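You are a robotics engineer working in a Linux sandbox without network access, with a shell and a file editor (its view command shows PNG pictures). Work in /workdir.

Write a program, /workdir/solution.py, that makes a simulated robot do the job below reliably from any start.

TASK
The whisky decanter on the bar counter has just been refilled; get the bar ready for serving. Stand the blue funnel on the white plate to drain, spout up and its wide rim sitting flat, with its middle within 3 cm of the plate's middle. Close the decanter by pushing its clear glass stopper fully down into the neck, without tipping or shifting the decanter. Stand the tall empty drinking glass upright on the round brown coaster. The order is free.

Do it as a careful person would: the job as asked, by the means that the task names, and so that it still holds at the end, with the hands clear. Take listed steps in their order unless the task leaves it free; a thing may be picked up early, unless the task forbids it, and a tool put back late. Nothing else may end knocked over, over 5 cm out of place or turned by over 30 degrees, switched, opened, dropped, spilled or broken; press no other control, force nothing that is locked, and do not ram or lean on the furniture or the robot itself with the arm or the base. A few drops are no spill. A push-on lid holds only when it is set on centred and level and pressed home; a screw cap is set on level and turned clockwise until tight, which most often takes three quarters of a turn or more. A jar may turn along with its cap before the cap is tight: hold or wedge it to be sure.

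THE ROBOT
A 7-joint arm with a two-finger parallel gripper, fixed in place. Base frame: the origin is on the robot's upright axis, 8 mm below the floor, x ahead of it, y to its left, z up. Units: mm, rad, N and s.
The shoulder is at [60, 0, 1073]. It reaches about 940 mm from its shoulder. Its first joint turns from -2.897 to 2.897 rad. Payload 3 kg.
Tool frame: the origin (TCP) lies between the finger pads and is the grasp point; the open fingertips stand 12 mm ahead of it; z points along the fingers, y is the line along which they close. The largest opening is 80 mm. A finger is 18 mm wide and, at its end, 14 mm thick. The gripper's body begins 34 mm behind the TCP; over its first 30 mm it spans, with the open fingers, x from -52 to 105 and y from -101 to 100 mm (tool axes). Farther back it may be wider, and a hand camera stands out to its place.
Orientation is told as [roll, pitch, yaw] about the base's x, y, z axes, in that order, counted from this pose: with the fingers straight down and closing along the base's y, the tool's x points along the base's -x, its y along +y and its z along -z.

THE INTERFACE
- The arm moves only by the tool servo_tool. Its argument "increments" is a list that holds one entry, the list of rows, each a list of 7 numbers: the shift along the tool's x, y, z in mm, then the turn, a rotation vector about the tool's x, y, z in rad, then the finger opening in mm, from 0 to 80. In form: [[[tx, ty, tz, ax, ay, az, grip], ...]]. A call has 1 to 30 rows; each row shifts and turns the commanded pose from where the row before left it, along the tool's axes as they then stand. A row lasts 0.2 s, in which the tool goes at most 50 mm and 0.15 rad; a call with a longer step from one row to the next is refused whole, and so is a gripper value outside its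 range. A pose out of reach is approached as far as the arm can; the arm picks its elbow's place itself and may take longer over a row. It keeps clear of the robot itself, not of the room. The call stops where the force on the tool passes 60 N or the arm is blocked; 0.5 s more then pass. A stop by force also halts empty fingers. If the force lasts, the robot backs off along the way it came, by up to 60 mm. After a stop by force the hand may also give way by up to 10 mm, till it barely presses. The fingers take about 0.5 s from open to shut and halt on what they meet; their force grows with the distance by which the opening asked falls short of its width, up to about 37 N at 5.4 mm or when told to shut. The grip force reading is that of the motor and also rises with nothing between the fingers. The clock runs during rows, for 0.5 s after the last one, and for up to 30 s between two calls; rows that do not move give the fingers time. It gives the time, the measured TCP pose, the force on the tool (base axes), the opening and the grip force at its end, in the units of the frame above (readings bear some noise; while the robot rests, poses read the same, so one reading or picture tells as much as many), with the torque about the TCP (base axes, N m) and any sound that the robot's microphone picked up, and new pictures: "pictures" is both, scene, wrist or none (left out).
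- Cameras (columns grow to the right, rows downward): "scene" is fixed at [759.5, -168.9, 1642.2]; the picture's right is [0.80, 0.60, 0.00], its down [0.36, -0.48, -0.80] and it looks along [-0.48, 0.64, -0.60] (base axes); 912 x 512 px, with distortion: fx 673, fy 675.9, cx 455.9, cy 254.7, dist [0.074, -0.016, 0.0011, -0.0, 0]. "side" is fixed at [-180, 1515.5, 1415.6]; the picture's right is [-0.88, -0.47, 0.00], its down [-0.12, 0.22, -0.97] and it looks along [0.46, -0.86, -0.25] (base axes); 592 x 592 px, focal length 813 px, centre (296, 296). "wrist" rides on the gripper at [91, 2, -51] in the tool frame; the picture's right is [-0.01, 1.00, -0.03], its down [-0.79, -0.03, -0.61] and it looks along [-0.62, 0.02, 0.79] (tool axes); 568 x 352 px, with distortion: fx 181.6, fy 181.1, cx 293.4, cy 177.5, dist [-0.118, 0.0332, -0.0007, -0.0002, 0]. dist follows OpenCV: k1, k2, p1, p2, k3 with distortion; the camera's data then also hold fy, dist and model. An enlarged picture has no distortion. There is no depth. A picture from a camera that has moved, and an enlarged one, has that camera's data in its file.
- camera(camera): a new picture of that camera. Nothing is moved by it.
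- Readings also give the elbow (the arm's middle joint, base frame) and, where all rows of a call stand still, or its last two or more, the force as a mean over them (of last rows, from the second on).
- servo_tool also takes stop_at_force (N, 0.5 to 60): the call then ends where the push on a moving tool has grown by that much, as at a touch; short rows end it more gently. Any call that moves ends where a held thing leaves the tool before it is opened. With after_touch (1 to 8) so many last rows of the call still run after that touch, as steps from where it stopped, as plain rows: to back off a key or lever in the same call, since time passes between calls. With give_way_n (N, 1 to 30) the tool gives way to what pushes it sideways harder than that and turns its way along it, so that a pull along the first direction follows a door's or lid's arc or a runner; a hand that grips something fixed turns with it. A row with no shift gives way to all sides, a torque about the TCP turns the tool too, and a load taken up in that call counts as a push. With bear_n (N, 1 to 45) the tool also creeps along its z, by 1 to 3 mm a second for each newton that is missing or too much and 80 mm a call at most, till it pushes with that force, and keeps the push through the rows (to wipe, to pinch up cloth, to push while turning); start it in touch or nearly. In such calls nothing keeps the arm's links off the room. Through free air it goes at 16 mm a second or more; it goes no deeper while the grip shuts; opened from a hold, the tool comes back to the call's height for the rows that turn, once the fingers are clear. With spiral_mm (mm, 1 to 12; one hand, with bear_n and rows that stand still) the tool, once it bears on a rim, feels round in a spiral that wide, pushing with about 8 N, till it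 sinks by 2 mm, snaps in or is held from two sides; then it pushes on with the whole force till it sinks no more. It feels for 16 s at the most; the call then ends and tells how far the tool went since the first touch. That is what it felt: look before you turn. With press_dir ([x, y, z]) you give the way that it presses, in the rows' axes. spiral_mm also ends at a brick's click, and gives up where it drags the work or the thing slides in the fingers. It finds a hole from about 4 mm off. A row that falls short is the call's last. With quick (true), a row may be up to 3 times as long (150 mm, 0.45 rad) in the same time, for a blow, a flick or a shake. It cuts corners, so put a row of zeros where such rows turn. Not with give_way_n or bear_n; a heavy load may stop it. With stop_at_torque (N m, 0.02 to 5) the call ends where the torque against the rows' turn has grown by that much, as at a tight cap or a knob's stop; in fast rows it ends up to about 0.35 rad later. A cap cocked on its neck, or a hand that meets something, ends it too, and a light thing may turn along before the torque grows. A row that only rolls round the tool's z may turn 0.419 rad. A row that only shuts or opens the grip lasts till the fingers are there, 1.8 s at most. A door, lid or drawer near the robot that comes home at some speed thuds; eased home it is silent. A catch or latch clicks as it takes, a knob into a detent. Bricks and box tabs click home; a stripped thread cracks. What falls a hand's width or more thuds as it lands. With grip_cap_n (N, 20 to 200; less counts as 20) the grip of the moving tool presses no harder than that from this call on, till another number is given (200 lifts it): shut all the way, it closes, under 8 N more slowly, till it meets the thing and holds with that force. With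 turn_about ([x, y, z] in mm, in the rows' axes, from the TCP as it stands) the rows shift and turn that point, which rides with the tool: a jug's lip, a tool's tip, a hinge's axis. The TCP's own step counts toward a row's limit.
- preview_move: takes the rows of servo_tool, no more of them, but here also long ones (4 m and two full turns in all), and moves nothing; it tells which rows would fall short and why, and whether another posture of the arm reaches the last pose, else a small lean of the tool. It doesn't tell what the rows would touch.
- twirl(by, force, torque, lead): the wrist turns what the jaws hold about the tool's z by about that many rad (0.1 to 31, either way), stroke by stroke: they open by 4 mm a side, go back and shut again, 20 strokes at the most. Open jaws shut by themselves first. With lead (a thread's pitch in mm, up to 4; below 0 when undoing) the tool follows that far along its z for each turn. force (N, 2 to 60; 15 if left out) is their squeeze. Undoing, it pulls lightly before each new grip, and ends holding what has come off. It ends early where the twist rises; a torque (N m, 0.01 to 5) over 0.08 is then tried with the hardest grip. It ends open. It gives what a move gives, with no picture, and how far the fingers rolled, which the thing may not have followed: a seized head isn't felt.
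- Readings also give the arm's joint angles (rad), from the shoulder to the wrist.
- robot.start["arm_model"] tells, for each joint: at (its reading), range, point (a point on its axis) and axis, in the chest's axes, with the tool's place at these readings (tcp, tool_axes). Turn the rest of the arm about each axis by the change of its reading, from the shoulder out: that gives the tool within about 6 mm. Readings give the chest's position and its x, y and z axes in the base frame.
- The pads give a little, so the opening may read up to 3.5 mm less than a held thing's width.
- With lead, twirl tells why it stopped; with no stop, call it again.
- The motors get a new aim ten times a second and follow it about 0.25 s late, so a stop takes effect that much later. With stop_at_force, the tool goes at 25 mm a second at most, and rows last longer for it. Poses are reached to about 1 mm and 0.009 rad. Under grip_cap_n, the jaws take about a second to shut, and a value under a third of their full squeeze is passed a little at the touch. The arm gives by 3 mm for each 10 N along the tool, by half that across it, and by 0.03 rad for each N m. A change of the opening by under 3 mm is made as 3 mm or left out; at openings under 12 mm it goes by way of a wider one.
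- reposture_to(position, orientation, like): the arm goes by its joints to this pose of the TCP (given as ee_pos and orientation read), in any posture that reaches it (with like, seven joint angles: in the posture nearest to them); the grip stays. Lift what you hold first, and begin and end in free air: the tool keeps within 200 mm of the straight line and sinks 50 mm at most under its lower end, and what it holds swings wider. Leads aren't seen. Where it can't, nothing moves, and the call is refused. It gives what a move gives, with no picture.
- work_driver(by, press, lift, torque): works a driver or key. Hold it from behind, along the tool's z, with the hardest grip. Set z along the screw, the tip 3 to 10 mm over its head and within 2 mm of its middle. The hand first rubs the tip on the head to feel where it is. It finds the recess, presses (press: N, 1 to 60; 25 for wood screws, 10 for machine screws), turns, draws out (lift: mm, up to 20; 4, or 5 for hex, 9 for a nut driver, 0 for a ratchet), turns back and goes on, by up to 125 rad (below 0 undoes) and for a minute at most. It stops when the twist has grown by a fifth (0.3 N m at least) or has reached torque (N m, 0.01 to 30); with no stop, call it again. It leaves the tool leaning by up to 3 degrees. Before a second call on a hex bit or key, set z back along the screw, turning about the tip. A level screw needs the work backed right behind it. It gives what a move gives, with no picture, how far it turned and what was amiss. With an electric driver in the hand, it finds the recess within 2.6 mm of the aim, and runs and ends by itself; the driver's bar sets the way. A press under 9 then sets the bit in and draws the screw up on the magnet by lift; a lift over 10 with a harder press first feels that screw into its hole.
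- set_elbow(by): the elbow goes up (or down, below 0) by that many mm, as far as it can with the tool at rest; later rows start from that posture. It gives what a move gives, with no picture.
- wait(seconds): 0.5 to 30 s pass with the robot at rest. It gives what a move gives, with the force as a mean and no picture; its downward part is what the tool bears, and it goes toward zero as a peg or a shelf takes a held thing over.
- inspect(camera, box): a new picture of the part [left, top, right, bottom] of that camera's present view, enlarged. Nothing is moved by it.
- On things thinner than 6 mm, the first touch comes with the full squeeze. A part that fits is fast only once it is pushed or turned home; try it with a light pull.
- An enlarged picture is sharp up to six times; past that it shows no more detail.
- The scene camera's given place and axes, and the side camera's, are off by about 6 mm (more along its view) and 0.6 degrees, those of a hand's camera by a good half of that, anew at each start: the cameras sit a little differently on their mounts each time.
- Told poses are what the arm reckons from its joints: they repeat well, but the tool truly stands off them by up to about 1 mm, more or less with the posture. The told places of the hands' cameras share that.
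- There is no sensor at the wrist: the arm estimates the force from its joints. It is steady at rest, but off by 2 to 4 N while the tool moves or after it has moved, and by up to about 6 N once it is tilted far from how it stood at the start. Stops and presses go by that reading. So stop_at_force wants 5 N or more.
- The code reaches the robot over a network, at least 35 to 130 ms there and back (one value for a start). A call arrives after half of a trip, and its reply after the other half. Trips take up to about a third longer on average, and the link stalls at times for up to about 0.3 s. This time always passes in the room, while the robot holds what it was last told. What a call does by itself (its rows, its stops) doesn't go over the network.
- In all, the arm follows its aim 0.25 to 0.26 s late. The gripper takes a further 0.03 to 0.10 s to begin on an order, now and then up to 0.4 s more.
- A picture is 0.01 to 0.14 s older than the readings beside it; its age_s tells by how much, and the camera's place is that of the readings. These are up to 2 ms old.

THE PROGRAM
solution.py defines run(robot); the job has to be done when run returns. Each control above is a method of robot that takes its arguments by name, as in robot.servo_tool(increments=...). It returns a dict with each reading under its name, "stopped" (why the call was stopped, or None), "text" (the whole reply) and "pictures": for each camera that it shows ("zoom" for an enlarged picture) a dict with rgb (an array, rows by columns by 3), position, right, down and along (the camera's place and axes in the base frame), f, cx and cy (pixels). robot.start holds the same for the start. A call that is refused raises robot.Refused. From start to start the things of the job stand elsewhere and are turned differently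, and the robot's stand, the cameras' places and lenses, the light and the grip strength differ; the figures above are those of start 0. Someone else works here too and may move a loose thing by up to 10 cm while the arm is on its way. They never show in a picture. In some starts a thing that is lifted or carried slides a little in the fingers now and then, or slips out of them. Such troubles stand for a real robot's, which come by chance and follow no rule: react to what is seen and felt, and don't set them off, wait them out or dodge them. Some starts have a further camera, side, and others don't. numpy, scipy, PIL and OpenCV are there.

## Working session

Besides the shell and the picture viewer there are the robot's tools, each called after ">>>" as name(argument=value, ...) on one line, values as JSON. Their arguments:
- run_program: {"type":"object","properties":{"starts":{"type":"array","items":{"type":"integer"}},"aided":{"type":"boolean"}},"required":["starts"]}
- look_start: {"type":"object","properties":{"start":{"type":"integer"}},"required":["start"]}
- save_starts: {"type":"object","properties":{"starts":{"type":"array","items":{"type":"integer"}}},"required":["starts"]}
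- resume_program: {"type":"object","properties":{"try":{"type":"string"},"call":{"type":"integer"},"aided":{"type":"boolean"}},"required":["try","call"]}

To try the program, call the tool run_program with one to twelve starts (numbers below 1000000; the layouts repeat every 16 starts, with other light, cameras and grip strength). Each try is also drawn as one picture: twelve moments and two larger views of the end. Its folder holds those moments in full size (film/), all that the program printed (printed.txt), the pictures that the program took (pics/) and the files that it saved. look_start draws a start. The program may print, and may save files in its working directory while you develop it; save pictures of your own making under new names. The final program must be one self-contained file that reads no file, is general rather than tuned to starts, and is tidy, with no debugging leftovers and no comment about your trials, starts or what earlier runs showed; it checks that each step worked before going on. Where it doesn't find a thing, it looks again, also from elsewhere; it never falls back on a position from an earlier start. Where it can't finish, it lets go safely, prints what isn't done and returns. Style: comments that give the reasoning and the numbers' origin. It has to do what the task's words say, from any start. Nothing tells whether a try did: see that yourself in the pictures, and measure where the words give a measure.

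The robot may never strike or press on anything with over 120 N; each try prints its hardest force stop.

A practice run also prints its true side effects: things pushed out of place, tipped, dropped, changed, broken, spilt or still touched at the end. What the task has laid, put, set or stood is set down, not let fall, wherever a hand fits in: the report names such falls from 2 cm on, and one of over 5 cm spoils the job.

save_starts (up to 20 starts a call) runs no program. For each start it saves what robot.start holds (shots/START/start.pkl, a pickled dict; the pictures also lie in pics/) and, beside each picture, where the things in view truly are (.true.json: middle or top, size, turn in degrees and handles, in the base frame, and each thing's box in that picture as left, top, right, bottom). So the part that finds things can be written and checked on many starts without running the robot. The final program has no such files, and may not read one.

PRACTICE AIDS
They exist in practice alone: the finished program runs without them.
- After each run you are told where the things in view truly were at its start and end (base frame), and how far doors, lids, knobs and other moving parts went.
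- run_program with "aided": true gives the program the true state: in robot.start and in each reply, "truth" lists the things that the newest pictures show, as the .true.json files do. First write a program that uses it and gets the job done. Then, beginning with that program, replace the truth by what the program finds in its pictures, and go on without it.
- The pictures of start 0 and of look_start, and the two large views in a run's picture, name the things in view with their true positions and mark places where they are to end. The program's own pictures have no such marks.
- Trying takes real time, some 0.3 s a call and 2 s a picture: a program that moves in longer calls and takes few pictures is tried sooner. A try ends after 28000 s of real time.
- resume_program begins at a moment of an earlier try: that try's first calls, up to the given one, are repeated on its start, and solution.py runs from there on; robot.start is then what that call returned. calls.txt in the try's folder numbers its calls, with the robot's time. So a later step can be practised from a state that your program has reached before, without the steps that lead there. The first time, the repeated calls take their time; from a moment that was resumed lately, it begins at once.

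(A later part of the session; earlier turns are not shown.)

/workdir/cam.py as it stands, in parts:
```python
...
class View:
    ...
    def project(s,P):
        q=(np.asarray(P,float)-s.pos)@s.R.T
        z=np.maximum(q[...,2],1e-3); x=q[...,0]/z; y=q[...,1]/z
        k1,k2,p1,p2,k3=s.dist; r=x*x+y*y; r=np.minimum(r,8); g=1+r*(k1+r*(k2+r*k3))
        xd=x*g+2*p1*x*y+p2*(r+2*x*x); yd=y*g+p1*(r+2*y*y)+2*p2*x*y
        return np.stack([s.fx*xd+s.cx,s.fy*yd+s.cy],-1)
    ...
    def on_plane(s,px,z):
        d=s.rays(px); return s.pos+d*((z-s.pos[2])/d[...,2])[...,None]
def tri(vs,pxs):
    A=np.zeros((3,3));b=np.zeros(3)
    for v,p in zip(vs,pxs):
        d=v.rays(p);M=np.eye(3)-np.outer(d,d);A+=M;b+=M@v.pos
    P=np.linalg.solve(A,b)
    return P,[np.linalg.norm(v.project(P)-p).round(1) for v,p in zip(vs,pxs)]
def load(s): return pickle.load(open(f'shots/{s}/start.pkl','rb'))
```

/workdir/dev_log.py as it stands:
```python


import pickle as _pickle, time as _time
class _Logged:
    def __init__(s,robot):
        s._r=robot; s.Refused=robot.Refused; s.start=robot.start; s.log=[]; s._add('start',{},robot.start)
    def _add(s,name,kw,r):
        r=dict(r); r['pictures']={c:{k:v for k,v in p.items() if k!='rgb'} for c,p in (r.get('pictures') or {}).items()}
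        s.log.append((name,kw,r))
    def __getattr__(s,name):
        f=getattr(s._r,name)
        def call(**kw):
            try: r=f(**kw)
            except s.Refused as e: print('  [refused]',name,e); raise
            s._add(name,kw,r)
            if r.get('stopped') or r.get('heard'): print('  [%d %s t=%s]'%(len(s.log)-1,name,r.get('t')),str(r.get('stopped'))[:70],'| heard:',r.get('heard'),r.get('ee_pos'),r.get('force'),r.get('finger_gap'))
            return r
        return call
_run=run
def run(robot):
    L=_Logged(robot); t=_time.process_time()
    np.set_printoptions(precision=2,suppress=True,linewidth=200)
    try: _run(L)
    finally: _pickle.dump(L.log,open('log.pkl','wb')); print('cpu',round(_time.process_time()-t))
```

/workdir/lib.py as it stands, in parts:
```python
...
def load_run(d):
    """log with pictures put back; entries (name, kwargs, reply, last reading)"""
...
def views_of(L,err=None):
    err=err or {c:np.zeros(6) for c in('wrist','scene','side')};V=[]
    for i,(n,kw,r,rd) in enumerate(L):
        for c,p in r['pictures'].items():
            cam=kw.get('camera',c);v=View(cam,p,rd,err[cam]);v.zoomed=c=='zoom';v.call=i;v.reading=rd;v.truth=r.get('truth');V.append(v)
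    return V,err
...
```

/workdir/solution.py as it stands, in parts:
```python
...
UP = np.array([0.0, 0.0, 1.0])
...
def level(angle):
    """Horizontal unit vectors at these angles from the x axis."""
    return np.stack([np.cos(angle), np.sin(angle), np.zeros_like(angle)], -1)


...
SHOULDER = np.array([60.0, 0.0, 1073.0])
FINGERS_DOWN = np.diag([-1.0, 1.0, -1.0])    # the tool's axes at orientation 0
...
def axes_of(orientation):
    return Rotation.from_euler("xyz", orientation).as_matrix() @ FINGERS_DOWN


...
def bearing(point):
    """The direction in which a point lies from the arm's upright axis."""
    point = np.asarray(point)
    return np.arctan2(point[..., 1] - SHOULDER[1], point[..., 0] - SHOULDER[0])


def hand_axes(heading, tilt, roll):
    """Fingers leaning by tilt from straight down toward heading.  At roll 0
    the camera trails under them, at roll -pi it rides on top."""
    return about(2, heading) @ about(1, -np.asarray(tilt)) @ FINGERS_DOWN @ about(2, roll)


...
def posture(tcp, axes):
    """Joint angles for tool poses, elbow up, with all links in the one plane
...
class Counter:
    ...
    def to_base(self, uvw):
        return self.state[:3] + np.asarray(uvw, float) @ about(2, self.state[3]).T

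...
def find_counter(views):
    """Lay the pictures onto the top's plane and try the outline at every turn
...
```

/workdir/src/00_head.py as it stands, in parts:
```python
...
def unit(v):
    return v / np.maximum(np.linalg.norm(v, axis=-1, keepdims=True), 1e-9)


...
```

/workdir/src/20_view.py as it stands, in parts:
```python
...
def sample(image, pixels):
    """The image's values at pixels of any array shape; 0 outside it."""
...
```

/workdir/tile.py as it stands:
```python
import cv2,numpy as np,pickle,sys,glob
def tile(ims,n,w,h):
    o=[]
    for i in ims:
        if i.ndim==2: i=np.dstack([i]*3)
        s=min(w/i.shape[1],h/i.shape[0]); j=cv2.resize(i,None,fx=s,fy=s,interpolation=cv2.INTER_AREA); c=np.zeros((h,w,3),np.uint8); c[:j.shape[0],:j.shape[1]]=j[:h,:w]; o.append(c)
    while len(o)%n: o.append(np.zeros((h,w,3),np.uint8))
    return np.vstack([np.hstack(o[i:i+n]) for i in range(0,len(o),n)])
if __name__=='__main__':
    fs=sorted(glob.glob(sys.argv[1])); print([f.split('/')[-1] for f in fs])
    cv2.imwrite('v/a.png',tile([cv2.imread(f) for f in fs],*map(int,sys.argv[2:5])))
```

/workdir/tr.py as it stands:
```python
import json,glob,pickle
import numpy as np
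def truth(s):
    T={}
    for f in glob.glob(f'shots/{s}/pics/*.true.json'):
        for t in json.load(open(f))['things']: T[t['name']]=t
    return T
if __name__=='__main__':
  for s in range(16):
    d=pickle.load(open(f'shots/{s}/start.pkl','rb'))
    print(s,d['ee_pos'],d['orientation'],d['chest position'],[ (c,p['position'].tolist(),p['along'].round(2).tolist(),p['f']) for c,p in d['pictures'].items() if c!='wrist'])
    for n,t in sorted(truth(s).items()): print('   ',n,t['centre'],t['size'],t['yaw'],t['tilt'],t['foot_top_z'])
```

View /workdir/v/a.png

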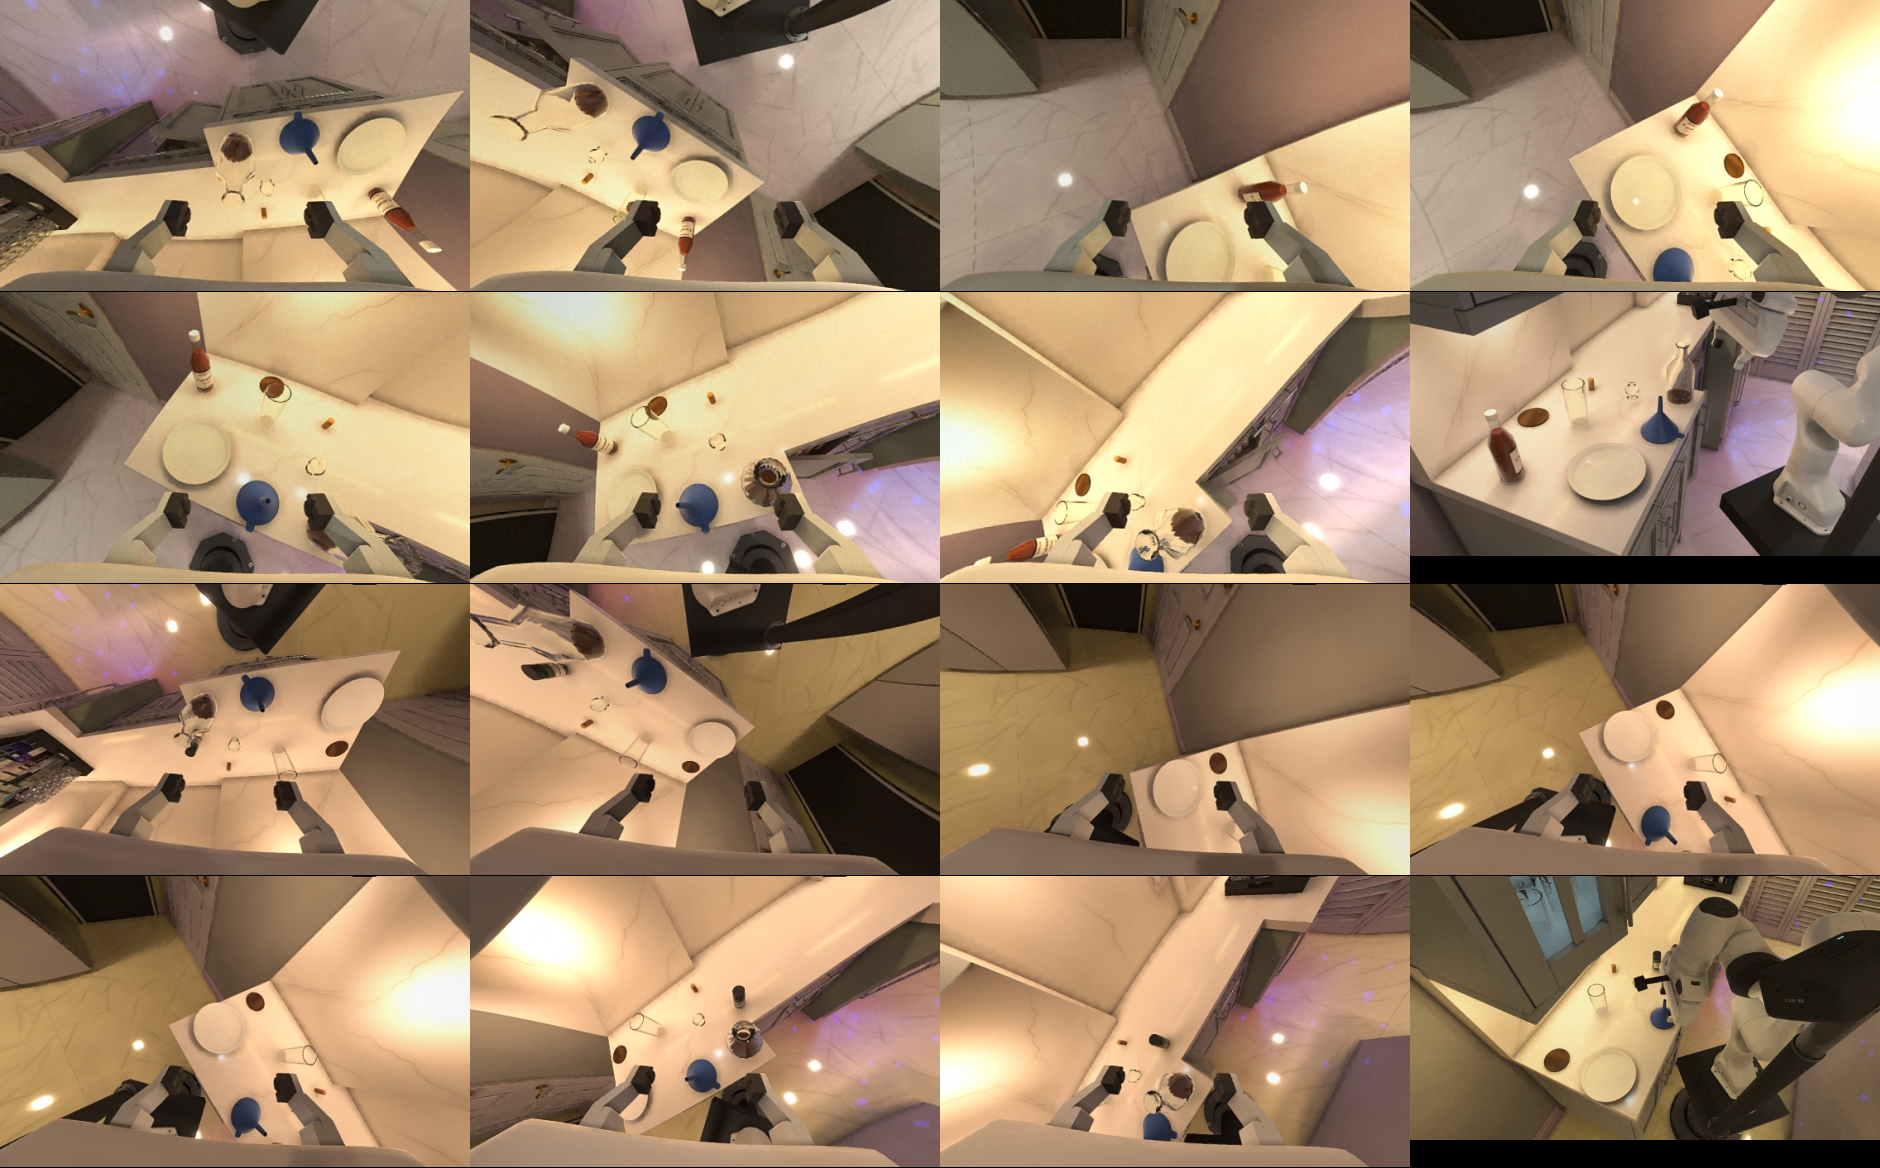

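```bash
cd /workdir; python3 -c "
from cam import *
print(View(load(16)['pictures']['scene']).on_plane((218,338),740),View(load(0)['pictures']['scene']).on_plane((157,375),740),View(load(13)['pictures']['scene']).on_plane((1076-912,428),740))"
cat > src/60_robot.py <<'E'
# ---------------------------------------------------------------- driving the robot

class Eyes:
    """Takes pictures, enlarged onto what matters."""

    def __init__(self, robot, arm):
        self.robot, self.arm = robot, arm
        pictures = robot.start["pictures"]
        self.errors = {camera: np.zeros(6) for camera in pictures}
        self.first = {camera: View(camera, picture, robot.start, self.errors[camera])
                      for camera, picture in pictures.items()}
        self.first_pose = arm.tcp, arm.axes
        self.fixed = [camera for camera in pictures if camera != "wrist"]

    def look(self, camera, points=None):
        """A picture that just holds these points, or else the whole view."""
        box = None if points is None else self._box(camera, np.asarray(points))
        if box is None:
            picture = self.robot.camera(camera=camera)["pictures"][camera]
        else:
            picture = self.robot.inspect(camera=camera, box=box)["pictures"]["zoom"]
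        return View(camera, picture, self.arm.reading, self.errors[camera])

    def _box(self, camera, points):
        view = self.first[camera]
        if camera == "wrist":
            # It rides with the tool, so its first picture still tells what lies where.
            tcp, axes = self.first_pose
            points = tcp + (points - self.arm.tcp) @ self.arm.axes @ axes.T
        pixels = np.clip(view.project(points), 0, view.size)
        low, high = pixels.min(0), pixels.max(0)
        if (high - low).min() < 12:
            return None
        return [*map(float, low), *map(float, high)]


E
cat > exp1.py <<'E'
class A0:
    def __init__(s,robot): s.robot=robot; s.reading=robot.start
    tcp=property(lambda s:np.array(s.reading['ee_pos'])); axes=property(lambda s:axes_of(s.reading['orientation']))
    def go(s,p,R):
        q=posture(p,R)
        try: s.reading=s.robot.reposture_to(position=p.tolist(),orientation=Rotation.from_matrix(R@FINGERS_DOWN).as_euler('xyz').tolist(),like=q.tolist())
        except s.robot.Refused: print(q); return
        if abs(s.reading['joint angles']-q).max()>0.15: print('posture',q,s.reading['joint angles'])
def run(robot):
    A=A0(robot); E=Eyes(robot,A)
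    views=[v for c,v in E.first.items() if c!='side']
    C,sc=find_counter(views)
    nrm=C.state[3]+np.pi/2
    mid=nrm+np.clip(bearing(C.to_base([335,200,0]))-nrm,-0.3,0.3)
    b0=bearing(A.tcp); sg=np.sign(b0-mid)
    for i,b in enumerate((b0,mid+0.4*sg,mid-0.4*sg)):
        A.go(SHOULDER+300*level(b)+190*UP,hand_axes(b,0,0))
        if i: views.append(E.look('wrist'))
    C,sc2=find_counter(views)
    bay=C.to_base([(u,v,w) for u in(-20,780) for v,w in((-20,0),(530,0),(450,200))])
    def out(p,r): 
        b=bearing(p); return p+max(0,r-np.linalg.norm((p-SHOULDER)[:2]))*level(b),b
    for i,u in enumerate((0,220,450,680)[::(1 if sg<0 else -1)]):
        p,b=out(C.to_base([u,-30,345]),300); d=C.to_base([350,290,0])-p
        A.go(p,hand_axes(b+np.clip(np.arctan2(d[1],d[0])-b,-1.7,1.7),0.15,0)); E.look('wrist',bay)
        if i==1: E.look('scene',bay); E.look('side',bay)
    A.go(SHOULDER+310*level(b)+190*UP,hand_axes(b,0.2,-np.pi))
    for u in (550,150)[::(1 if sg<0 else -1)]:
        p,b=out(C.to_base([u,60,335]),320)
        t=max(t for t in np.arange(0,0.9,0.05) if posture(p,hand_axes(b,t,0))[1]>-1)
        A.go(p,hand_axes(b,t,-np.pi)); E.look('wrist',bay)
E
cat src/[0-6]*.py exp1.py dev_log.py > solution.py
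```

```text
[-216.33860321  152.01241256  740.        ] [-171.60570338  181.82407048  740.        ] [-167.79643784  148.89322084  740.        ]
```

>>> run_program(starts=[48,49,50,51,52,53,54,55,56,57,58,59], aided=true)

```text
start 48: the program ran to its end; ended at 32 s after 20 calls; force stops 0; side effects: none; picture: runs/007_start48/film.png
truly, at the start (base frame, mm): funnel middle [325.0, 342.0, 985.0], turned -136.0 degrees; side plate middle [244.0, 553.0, 932.0], turned 112.0 degrees; crystal decanter middle [447.0, 209.0, 1026.0], turned -73.0 degrees; highball glass middle [479.0, 551.0, 995.0], turned -47.0 degrees; coaster middle [576.0, 670.0, 926.0], turned 151.0 degrees; whisky tumbler middle [418.0, 679.0, 1460.0], turned -40.0 degrees
truly, at the end (base frame, mm): funnel middle [325.0, 342.0, 985.0], turned -136.0 degrees; side plate middle [244.0, 553.0, 932.0], turned 112.0 degrees; crystal decanter middle [447.0, 209.0, 1026.0], turned -73.0 degrees; highball glass middle [479.0, 551.0, 995.0], turned -47.0 degrees; coaster middle [576.0, 670.0, 926.0], turned 151.0 degrees; decanter stopper middle [509.0, 356.0, 960.0], turned -11.0 degrees; whisky tumbler middle [567.0, 501.0, 1460.0], turned -47.0 degrees; whisky tumbler middle [491.0, 591.0, 1460.0], turned -55.0 degrees; wine cork middle [651.0, 450.0, 944.0], turned -50.0 degrees
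cpu 3

start 49: the program ran to its end; ended at 29 s after 20 calls; force stops 0; side effects: none; picture: runs/007_start49/film.png
truly, at the start (base frame, mm): funnel middle [386.0, 506.0, 968.0], turned 76.0 degrees; side plate middle [130.0, 543.0, 915.0], turned -27.0 degrees; crystal decanter middle [541.0, 448.0, 1009.0], turned 42.0 degrees; highball glass middle [272.0, 745.0, 978.0], turned 170.0 degrees; coaster middle [114.0, 755.0, 909.0], turned -28.0 degrees
truly, at the end (base frame, mm): funnel middle [386.0, 506.0, 968.0], turned 76.0 degrees; side plate middle [130.0, 543.0, 915.0], turned -27.0 degrees; crystal decanter middle [541.0, 448.0, 1009.0], turned 42.0 degrees; highball glass middle [272.0, 745.0, 978.0], turned 170.0 degrees; coaster middle [114.0, 755.0, 909.0], turned -28.0 degrees; decanter stopper middle [480.0, 646.0, 943.0], turned -3.0 degrees; bitters bottle middle [338.0, 641.0, 970.0], turned -10.0 degrees
  [refused] reposture_to it found no way there; nothing moved
[ 1.56 -0.56  0.25  2.14  0.    1.48  1.06]
cpu 4

start 50: the program ran to its end; ended at 32 s after 20 calls; force stops 0; side effects: none; picture: runs/007_start50/film.png
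truly, at the start (base frame, mm): funnel middle [332.0, 454.0, 974.0], turned 65.0 degrees; side plate middle [204.0, 612.0, 922.0], turned -49.0 degrees; crystal decanter middle [443.0, 275.0, 1015.0], turned 89.0 degrees; highball glass middle [468.0, 569.0, 984.0], turned -58.0 degrees; coaster middle [391.0, 689.0, 915.0], turned -94.0 degrees
truly, at the end (base frame, mm): funnel middle [332.0, 454.0, 974.0], turned 65.0 degrees; side plate middle [204.0, 612.0, 922.0], turned -49.0 degrees; crystal decanter middle [443.0, 275.0, 1015.0], turned 89.0 degrees; highball glass middle [468.0, 569.0, 984.0], turned -58.0 degrees; coaster middle [391.0, 689.0, 915.0], turned -94.0 degrees; rooibos box middle [628.0, 337.0, 972.0], turned -166.0 degrees; decanter stopper middle [554.0, 425.0, 950.0], turned -49.0 degrees; wine cork middle [641.0, 488.0, 934.0], turned -49.0 degrees
cpu 4

start 51: the program ran to its end; ended at 33 s after 20 calls; force stops 0; side effects: none; picture: runs/007_start51/film.png
truly, at the start (base frame, mm): funnel middle [410.0, 299.0, 976.0], turned -24.0 degrees; side plate middle [237.0, 559.0, 923.0], turned 32.0 degrees; crystal decanter middle [498.0, 171.0, 1017.0], turned -140.0 degrees; highball glass middle [487.0, 546.0, 986.0], turned 135.0 degrees; coaster middle [344.0, 742.0, 917.0], turned -161.0 degrees
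truly, at the end (base frame, mm): funnel middle [410.0, 299.0, 976.0], turned -24.0 degrees; side plate middle [237.0, 559.0, 923.0], turned 32.0 degrees; crystal decanter middle [498.0, 171.0, 1017.0], turned -140.0 degrees; highball glass middle [487.0, 546.0, 986.0], turned 135.0 degrees; coaster middle [344.0, 742.0, 917.0], turned -161.0 degrees; decanter stopper middle [576.0, 369.0, 951.0], turned -51.0 degrees; wine cork middle [675.0, 436.0, 935.0], turned -51.0 degrees
cpu 4

start 52: the program ran to its end; ended at 27 s after 20 calls; force stops 0; side effects: none; picture: runs/007_start52/film.png
truly, at the start (base frame, mm): funnel middle [342.0, 499.0, 973.0], turned -25.0 degrees; side plate middle [173.0, 657.0, 921.0], turned -24.0 degrees; crystal decanter middle [450.0, 246.0, 1014.0], turned -34.0 degrees; highball glass middle [447.0, 611.0, 983.0], turned -48.0 degrees; coaster middle [314.0, 882.0, 914.0], turned -92.0 degrees; decanter stopper middle [517.0, 439.0, 949.0], turned -44.0 degrees; drink can middle [667.0, 333.0, 972.0], turned -141.0 degrees
truly, at the end (base frame, mm): funnel middle [342.0, 499.0, 973.0], turned -25.0 degrees; side plate middle [173.0, 657.0, 921.0], turned -24.0 degrees; crystal decanter middle [450.0, 246.0, 1014.0], turned -34.0 degrees; highball glass middle [447.0, 611.0, 983.0], turned -48.0 degrees; coaster middle [314.0, 882.0, 914.0], turned -92.0 degrees
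cpu 4

start 53: the program ran to its end; ended at 26 s after 20 calls; force stops 0; side effects: none; picture: runs/007_start53/film.png
truly, at the start (base frame, mm): funnel middle [429.0, 331.0, 981.0], turned 174.0 degrees; side plate middle [227.0, 430.0, 928.0], turned 41.0 degrees; crystal decanter middle [501.0, 148.0, 1022.0], turned -23.0 degrees; highball glass middle [496.0, 490.0, 991.0], turned 166.0 degrees; coaster middle [326.0, 725.0, 922.0], turned 79.0 degrees; whisky tumbler middle [602.0, 454.0, 1455.0], turned -36.0 degrees; whisky tumbler middle [511.0, 528.0, 1455.0], turned -45.0 degrees; decanter stopper middle [603.0, 324.0, 956.0], turned -39.0 degrees; whisky tumbler middle [422.0, 601.0, 1455.0], turned -30.0 degrees
truly, at the end (base frame, mm): funnel middle [429.0, 331.0, 981.0], turned 174.0 degrees; side plate middle [227.0, 430.0, 928.0], turned 41.0 degrees; crystal decanter middle [501.0, 148.0, 1022.0], turned -23.0 degrees; highball glass middle [496.0, 490.0, 991.0], turned 166.0 degrees; coaster middle [326.0, 725.0, 922.0], turned 79.0 degrees; whisky tumbler middle [422.0, 601.0, 1455.0], turned -30.0 degrees; whisky tumbler middle [511.0, 528.0, 1455.0], turned -45.0 degrees
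cpu 4

start 54: the program ran to its end; ended at 30 s after 20 calls; force stops 0; side effects: none; picture: runs/007_start54/film.png
truly, at the start (base frame, mm): funnel middle [328.0, 432.0, 984.0], turned -141.0 degrees; side plate middle [179.0, 664.0, 932.0], turned 85.0 degrees; crystal decanter middle [430.0, 268.0, 1026.0], turned -130.0 degrees; highball glass middle [417.0, 555.0, 995.0], turned -64.0 degrees; coaster middle [346.0, 884.0, 925.0], turned -28.0 degrees; whisky tumbler middle [347.0, 734.0, 1459.0], turned -36.0 degrees
truly, at the end (base frame, mm): funnel middle [328.0, 432.0, 984.0], turned -141.0 degrees; side plate middle [179.0, 664.0, 932.0], turned 85.0 degrees; crystal decanter middle [430.0, 268.0, 1026.0], turned -130.0 degrees; highball glass middle [417.0, 555.0, 995.0], turned -64.0 degrees; coaster middle [346.0, 884.0, 925.0], turned -28.0 degrees; decanter stopper middle [495.0, 438.0, 960.0], turned -46.0 degrees; whisky tumbler middle [509.0, 568.0, 1459.0], turned -43.0 degrees; whisky tumbler middle [427.0, 652.0, 1459.0], turned -51.0 degrees; wine cork middle [589.0, 515.0, 944.0], turned -46.0 degrees
cpu 3

start 55: the program ran to its end; ended at 28 s after 20 calls; force stops 0; side effects: none; picture: runs/007_start55/film.png
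truly, at the start (base frame, mm): funnel middle [424.0, 349.0, 968.0], turned -130.0 degrees; side plate middle [257.0, 519.0, 915.0], turned 101.0 degrees; crystal decanter middle [523.0, 220.0, 1009.0], turned -138.0 degrees; highball glass middle [471.0, 554.0, 978.0], turned 37.0 degrees; coaster middle [391.0, 790.0, 909.0], turned 167.0 degrees; whisky tumbler middle [662.0, 420.0, 1443.0], turned -42.0 degrees
truly, at the end (base frame, mm): funnel middle [424.0, 349.0, 968.0], turned -130.0 degrees; side plate middle [257.0, 519.0, 915.0], turned 101.0 degrees; crystal decanter middle [523.0, 220.0, 1009.0], turned -138.0 degrees; highball glass middle [471.0, 554.0, 978.0], turned 37.0 degrees; coaster middle [391.0, 790.0, 909.0], turned 167.0 degrees; whisky tumbler middle [588.0, 508.0, 1443.0], turned -47.0 degrees
cpu 4

start 56: the program ran to its end; ended at 27 s after 20 calls; force stops 0; side effects: none; picture: runs/007_start56/film.png
truly, at the start (base frame, mm): funnel middle [246.0, 412.0, 979.0], turned 141.0 degrees; side plate middle [69.0, 667.0, 926.0], turned -48.0 degrees; crystal decanter middle [389.0, 294.0, 1020.0], turned -180.0 degrees; highball glass middle [407.0, 609.0, 989.0], turned 143.0 degrees; coaster middle [393.0, 815.0, 920.0], turned 69.0 degrees; whisky tumbler middle [482.0, 587.0, 1453.0], turned -41.0 degrees; whisky tumbler middle [565.0, 508.0, 1453.0], turned -36.0 degrees; whisky tumbler middle [397.0, 669.0, 1453.0], turned -49.0 degrees; whisky tumbler middle [316.0, 749.0, 1453.0], turned -34.0 degrees; decanter stopper middle [473.0, 458.0, 954.0], turned -44.0 degrees
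truly, at the end (base frame, mm): funnel middle [246.0, 412.0, 979.0], turned 141.0 degrees; side plate middle [69.0, 667.0, 926.0], turned -48.0 degrees; crystal decanter middle [389.0, 294.0, 1020.0], turned -180.0 degrees; highball glass middle [407.0, 609.0, 989.0], turned 143.0 degrees; coaster middle [393.0, 815.0, 920.0], turned 69.0 degrees; whisky tumbler middle [316.0, 749.0, 1453.0], turned -34.0 degrees; whisky tumbler middle [397.0, 669.0, 1453.0], turned -49.0 degrees; nutmeg jar middle [229.0, 813.0, 964.0], turned 93.0 degrees
cpu 4

start 57: the program ran to its end; ended at 21 s after 20 calls; force stops 0; side effects: none; picture: runs/007_start57/film.png
truly, at the start (base frame, mm): funnel middle [501.0, 88.0, 971.0], turned -162.0 degrees; side plate middle [457.0, 367.0, 919.0], turned 137.0 degrees; crystal decanter middle [635.0, -28.0, 1012.0], turned -170.0 degrees; highball glass middle [698.0, 228.0, 981.0], turned -176.0 degrees; coaster middle [657.0, 557.0, 912.0], turned 17.0 degrees; whisky tumbler middle [788.0, 181.0, 1446.0], turned -49.0 degrees
truly, at the end (base frame, mm): funnel middle [501.0, 88.0, 971.0], turned -162.0 degrees; side plate middle [457.0, 367.0, 919.0], turned 137.0 degrees; crystal decanter middle [635.0, -28.0, 1012.0], turned -170.0 degrees; highball glass middle [698.0, 228.0, 981.0], turned -176.0 degrees; coaster middle [657.0, 557.0, 912.0], turned 17.0 degrees
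  [refused] reposture_to it found no way there; nothing moved
[-0.4  -0.89  0.    2.38  0.    1.45 -3.14]
cpu 3

start 58: the program ran to its end; ended at 22 s after 20 calls; force stops 0; side effects: none; picture: runs/007_start58/film.png
truly, at the start (base frame, mm): funnel middle [341.0, 504.0, 969.0], turned -130.0 degrees; side plate middle [106.0, 456.0, 916.0], turned -120.0 degrees; crystal decanter middle [563.0, 410.0, 1010.0], turned -177.0 degrees; highball glass middle [321.0, 678.0, 979.0], turned -12.0 degrees; coaster middle [169.0, 755.0, 910.0], turned -114.0 degrees
truly, at the end (base frame, mm): funnel middle [341.0, 504.0, 969.0], turned -130.0 degrees; side plate middle [106.0, 456.0, 916.0], turned -120.0 degrees; crystal decanter middle [563.0, 410.0, 1010.0], turned -177.0 degrees; highball glass middle [321.0, 678.0, 979.0], turned -12.0 degrees; coaster middle [169.0, 755.0, 910.0], turned -114.0 degrees; whisky tumbler middle [190.0, 695.0, 1443.0], turned 3.0 degrees; ginger beer bottle middle [42.0, 716.0, 992.0], turned 40.0 degrees
  [refused] reposture_to it found no way there; nothing moved
[ 1.65 -0.67  0.23  2.2   0.    1.54  1.2 ]
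cpu 4

start 59: the program ran to its end; ended at 28 s after 20 calls; force stops 0; side effects: none; picture: runs/007_start59/film.png
truly, at the start (base frame, mm): funnel middle [313.0, 320.0, 978.0], turned -51.0 degrees; side plate middle [152.0, 461.0, 926.0], turned -39.0 degrees; crystal decanter middle [456.0, 143.0, 1019.0], turned -142.0 degrees; highball glass middle [419.0, 535.0, 988.0], turned -77.0 degrees; coaster middle [242.0, 726.0, 919.0], turned 83.0 degrees
truly, at the end (base frame, mm): funnel middle [313.0, 320.0, 978.0], turned -51.0 degrees; side plate middle [152.0, 461.0, 926.0], turned -39.0 degrees; crystal decanter middle [456.0, 143.0, 1019.0], turned -142.0 degrees; highball glass middle [419.0, 535.0, 988.0], turned -77.0 degrees; coaster middle [242.0, 726.0, 919.0], turned 83.0 degrees; decanter stopper middle [528.0, 339.0, 954.0], turned -39.0 degrees; succulent middle [648.0, 309.0, 968.0], turned -158.0 degrees; wine cork middle [605.0, 419.0, 938.0], turned -39.0 degrees; marmalade jar middle [562.0, 489.0, 972.0], turned 41.0 degrees
  [refused] reposture_to it found no way there; nothing moved
[ 1.29 -0.32  0.5   1.88  0.    1.55  1.64]
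cpu 3
```

```bash
cd /workdir; python3 -c "
from lib import *
out=[]
for s in [49,57,58,59]:
    L=load_run(f'runs/007_start{s}'); print(s)
    for n,kw,r,rd in L:
        if n=='reposture_to': print('  ',r['ee_pos'],r['joint angles'],r['t'])
    V,_=views_of(L)
    if s in(49,58): out+=[v.rgb[...,::-1] for v in V if v.zoomed]
cv2.imwrite('v/a.png',tile(out,4,470,292))
"
```

```text
49
   [7.4, 295.4, 1262.8] [1.693, -0.784, 0.031, 2.271, 0.023, 1.651, -0.031] 4.7
   [45.9, 299.9, 1262.9] [1.585, -0.782, 0.019, 2.269, 0.016, 1.651, -0.021] 5.7
   [265.1, 218.7, 1262.8] [0.84, -0.782, -0.014, 2.269, -0.009, 1.653, 0.01] 7.8
   [637.8, 362.8, 1259.8] [0.41, 0.642, 0.229, 0.649, 0.012, 1.876, -1.662] 12.9
   [407.1, 369.2, 1260.3] [1.323, -0.239, -0.483, 1.84, 0.017, 1.433, -1.007] 15.7
   [177.9, 375.2, 1260.3] [1.208, -0.602, 0.049, 2.201, 0.01, 1.393, 0.086] 18.3
   [-20.0, 299.6, 1263.1] [1.836, -0.89, -0.002, 2.382, -0.003, 1.45, -3.14] 23.8
   [110.7, 466.7, 1249.8] [1.489, -0.677, -0.026, 2.588, -0.038, 0.38, -3.112] 26.0
   [509.4, 456.6, 1250.1] [0.808, -0.127, -0.014, 2.105, 0.002, 0.312, -3.143] 28.8
57
   [351.8, 70.6, 1262.9] [0.232, -0.78, 0.003, 2.267, 0.002, 1.655, -0.003] 2.4
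   [360.0, -5.9, 1262.9] [-0.019, -0.78, -0.003, 2.267, 0.003, 1.655, 0.002] 3.5
   [272.6, 211.3, 1262.6] [0.761, -0.784, 0.012, 2.271, 0.01, 1.651, -0.012] 5.6
   [210.9, 287.0, 1260.0] [0.855, -0.766, 0.202, 2.272, 0.003, 1.562, 1.159] 9.2
   [349.8, 116.1, 1259.9] [0.375, -0.85, 0.009, 2.354, -0.005, 1.489, 0.084] 11.4
   [494.7, -62.7, 1259.7] [0.201, -0.433, -0.316, 2.028, 0.003, 1.456, -1.075] 13.9
   [638.8, -241.2, 1260.0] [-0.817, 0.309, 0.482, 1.208, 0.007, 1.669, -1.66] 16.4
   [626.6, -83.7, 1249.6] [-0.126, -0.333, -0.021, 2.318, -0.019, 0.309, -3.129] 19.1
   [374.8, 227.2, 1250.2] [0.644, -0.986, -0.017, 2.759, -0.044, 0.518, -3.105] 21.2
58
   [344.7, 94.3, 1262.8] [0.309, -0.785, 0.007, 2.272, 0.005, 1.649, -0.01] 2.9
   [281.3, 203.1, 1262.9] [0.745, -0.782, 0.0, 2.269, -0.003, 1.653, 0.002] 4.4
   [68.4, 299.6, 1263.5] [1.492, -0.778, 0.03, 2.264, 0.021, 1.66, -0.03] 6.4
   [161.0, 313.3, 1259.6] [1.23, -0.794, 0.028, 2.321, -0.003, 1.471, 0.173] 9.6
   [390.6, 288.8, 1259.7] [1.023, -0.435, -0.283, 2.037, 0.009, 1.443, -1.011] 12.2
   [619.1, 265.0, 1259.4] [-0.052, 0.283, 0.557, 1.257, 0.002, 1.656, -1.658] 14.8
   [340.1, 132.9, 1262.7] [0.482, -0.89, -0.023, 2.382, -0.021, 1.45, -3.119] 17.6
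   [498.6, 368.4, 1250.0] [0.698, -0.335, 0.0, 2.32, -0.007, 0.305, -3.138] 19.9
   [100.6, 409.7, 1250.2] [1.485, -0.894, -0.012, 2.714, -0.026, 0.468, -3.121] 22.0
59
   [177.3, 276.0, 1262.7] [1.133, -0.782, 0.023, 2.267, 0.014, 1.655, -0.021] 3.6
   [114.2, 295.4, 1263.0] [1.344, -0.78, 0.03, 2.267, 0.016, 1.655, -0.019] 4.8
   [309.4, 166.1, 1263.0] [0.599, -0.782, -0.009, 2.269, -0.002, 1.655, 0.003] 7.1
   [468.4, 21.5, 1259.6] [0.424, -0.48, -0.335, 2.044, -0.002, 1.555, -1.564] 11.4
   [302.9, 176.5, 1259.6] [0.724, -0.876, -0.089, 2.36, 0.003, 1.529, -0.555] 13.7
   [111.3, 310.9, 1260.1] [1.189, -0.82, 0.182, 2.314, 0.024, 1.538, 0.819] 16.8
   [-20.2, 299.8, 1263.2] [1.834, -0.888, -0.002, 2.381, -0.002, 1.45, -3.142] 23.3
   [113.7, 424.5, 1250.0] [1.471, -0.829, -0.026, 2.677, -0.042, 0.445, -3.108] 25.4
   [424.6, 172.8, 1250.2] [0.476, -0.927, -0.033, 2.731, -0.056, 0.483, -3.103] 28.0
```

View /workdir/v/a.png

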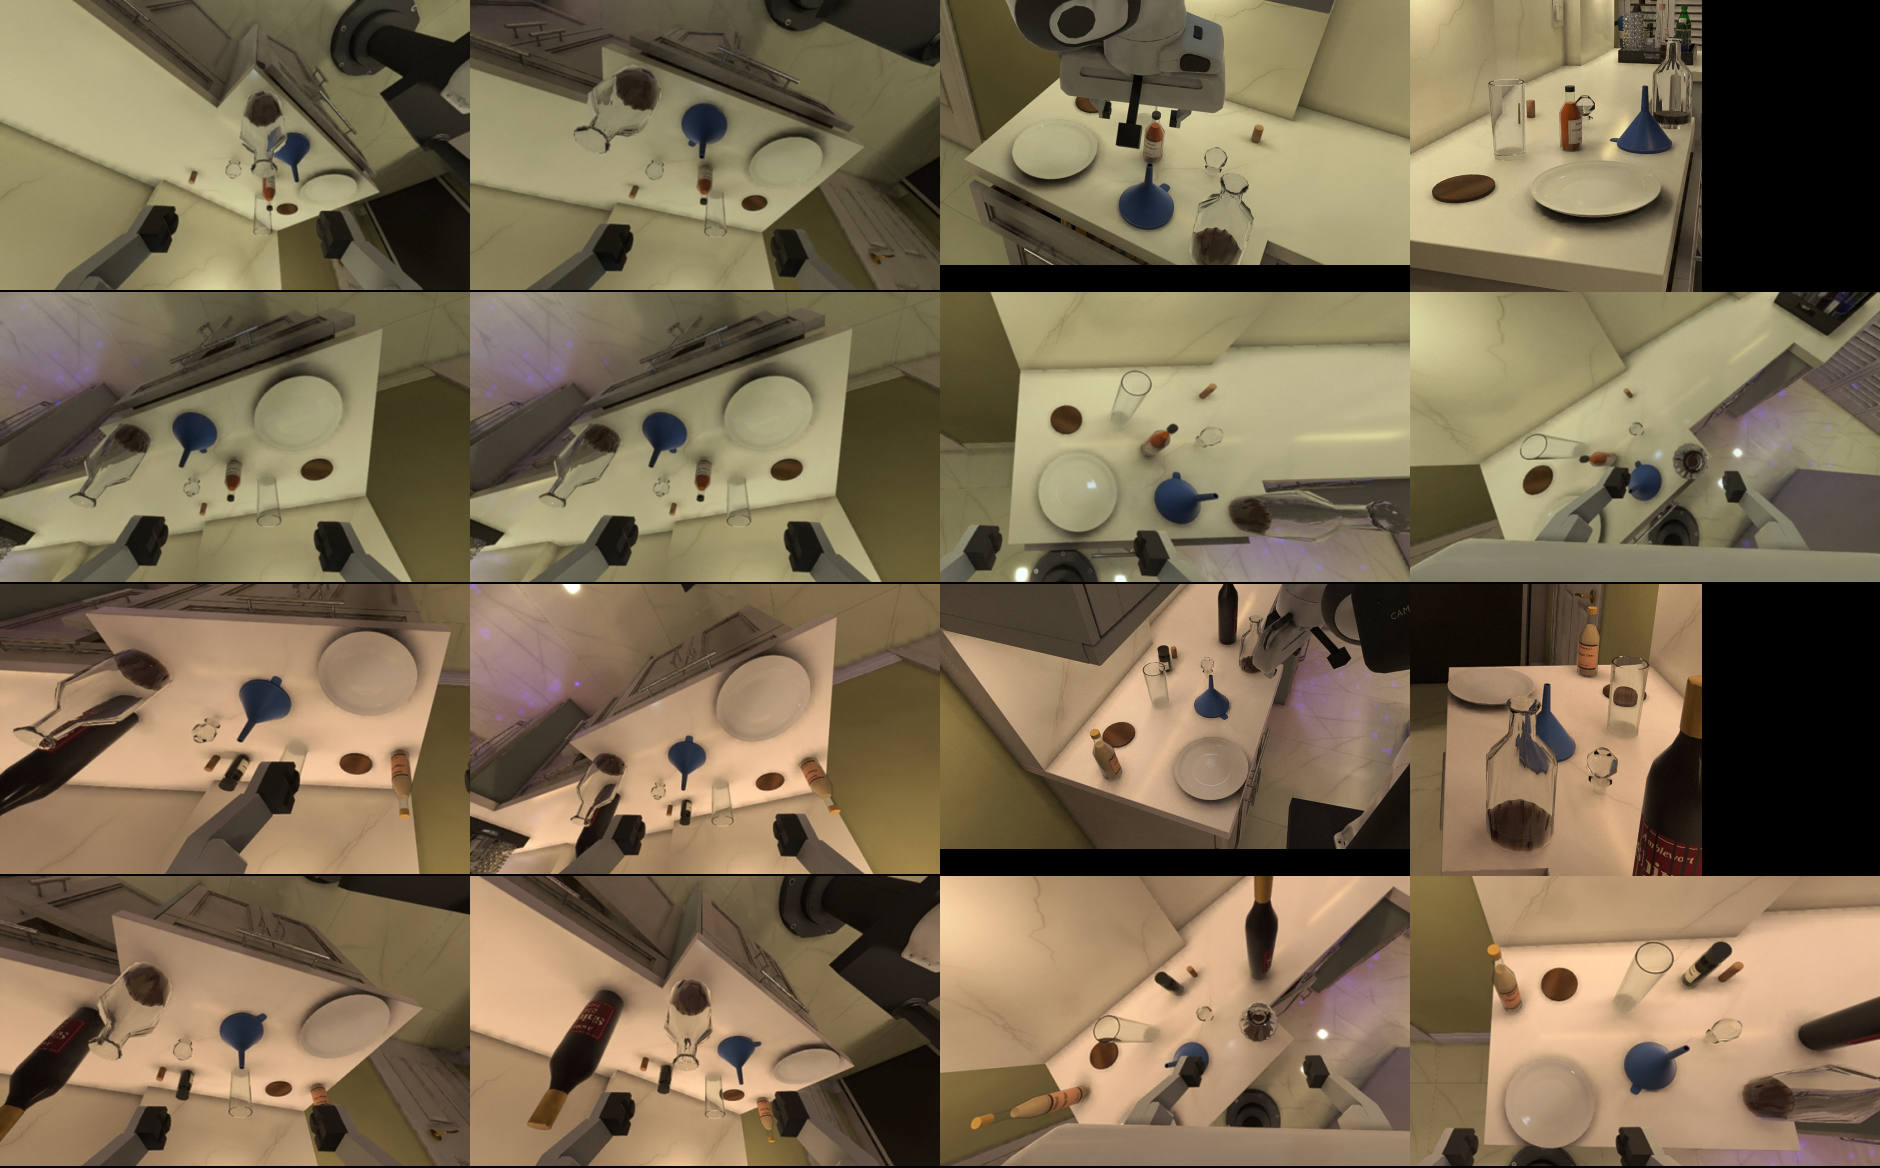

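```bash
cd /workdir; python3 -c "
from cam import *
np.set_printoptions(precision=0,suppress=True)
g=lambda s,c='scene':View(load(s)['pictures'][c])
print(tri([g(0),g(16),g(13),g(11),g(1,'wrist')],[(157,375),(218,338),(164,428),(710,423),(208,42)]))
print(g(11).project(np.array([[-190,215,z] for z in (750,1000,1300,1500,1600)])),g(10,'side').project(np.array([[-190,215,z] for z in (750,1000,1300,1500,1600)]))*.8)
"
cat > t4.py <<'E'
from lib import *
L=pickle.load(open('runs/003_start3/log.pkl','rb'));Z=[l for l in L if l['box'] is not None]
L2=pickle.load(open('runs/005_start3/log.pkl','rb'));Z2=[l for l in L2 if l['box'] is not None]
out=[]
# rectify onto the upright plane through each thing's axis: 1 grid square = 10 mm
for l,P,hw,h0,h1,k in[(Z[0],(576,369,913),45,-25,95,6),(Z2[5],(498,171,1120),45,-25,95,6),(Z[1],(498,171,1120),45,-90,30,6)]:
    v=View('side',l['pic'],l['read'],np.zeros(6));P=np.array(P,float);r=unit(np.cross(P-v.place,UP))
    a,b=np.meshgrid(np.arange(-hw,hw,1/k),np.arange(h1,h0,-1/k))
    im=sample(v.rgb,v.project(P+a[...,None]*r+b[...,None]*UP))[...,::-1].copy()
    im[::10*k,::5]=(0,255,0);im[::5,::10*k]=(0,255,0);out.append(im);print(np.degrees(np.arcsin(unit(v.place-P)[2])))
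cv2.imwrite('v/a.png',np.hstack(out))
E
python3 t4.py
```

```text
(array([-169.,  168.,  744.]), [np.float64(7.7), np.float64(17.8), np.float64(12.2), np.float64(8.5), np.float64(13.0)])
[[718. 443.]
 [749. 337.]
 [800. 168.]
 [848.  14.]
 [878. -81.]] [[367. 464.]
 [379. 363.]
 [395. 217.]
 [408.  98.]
 [416.  31.]]
19.996800851112358
7.117236420687912
9.767741875573632
```

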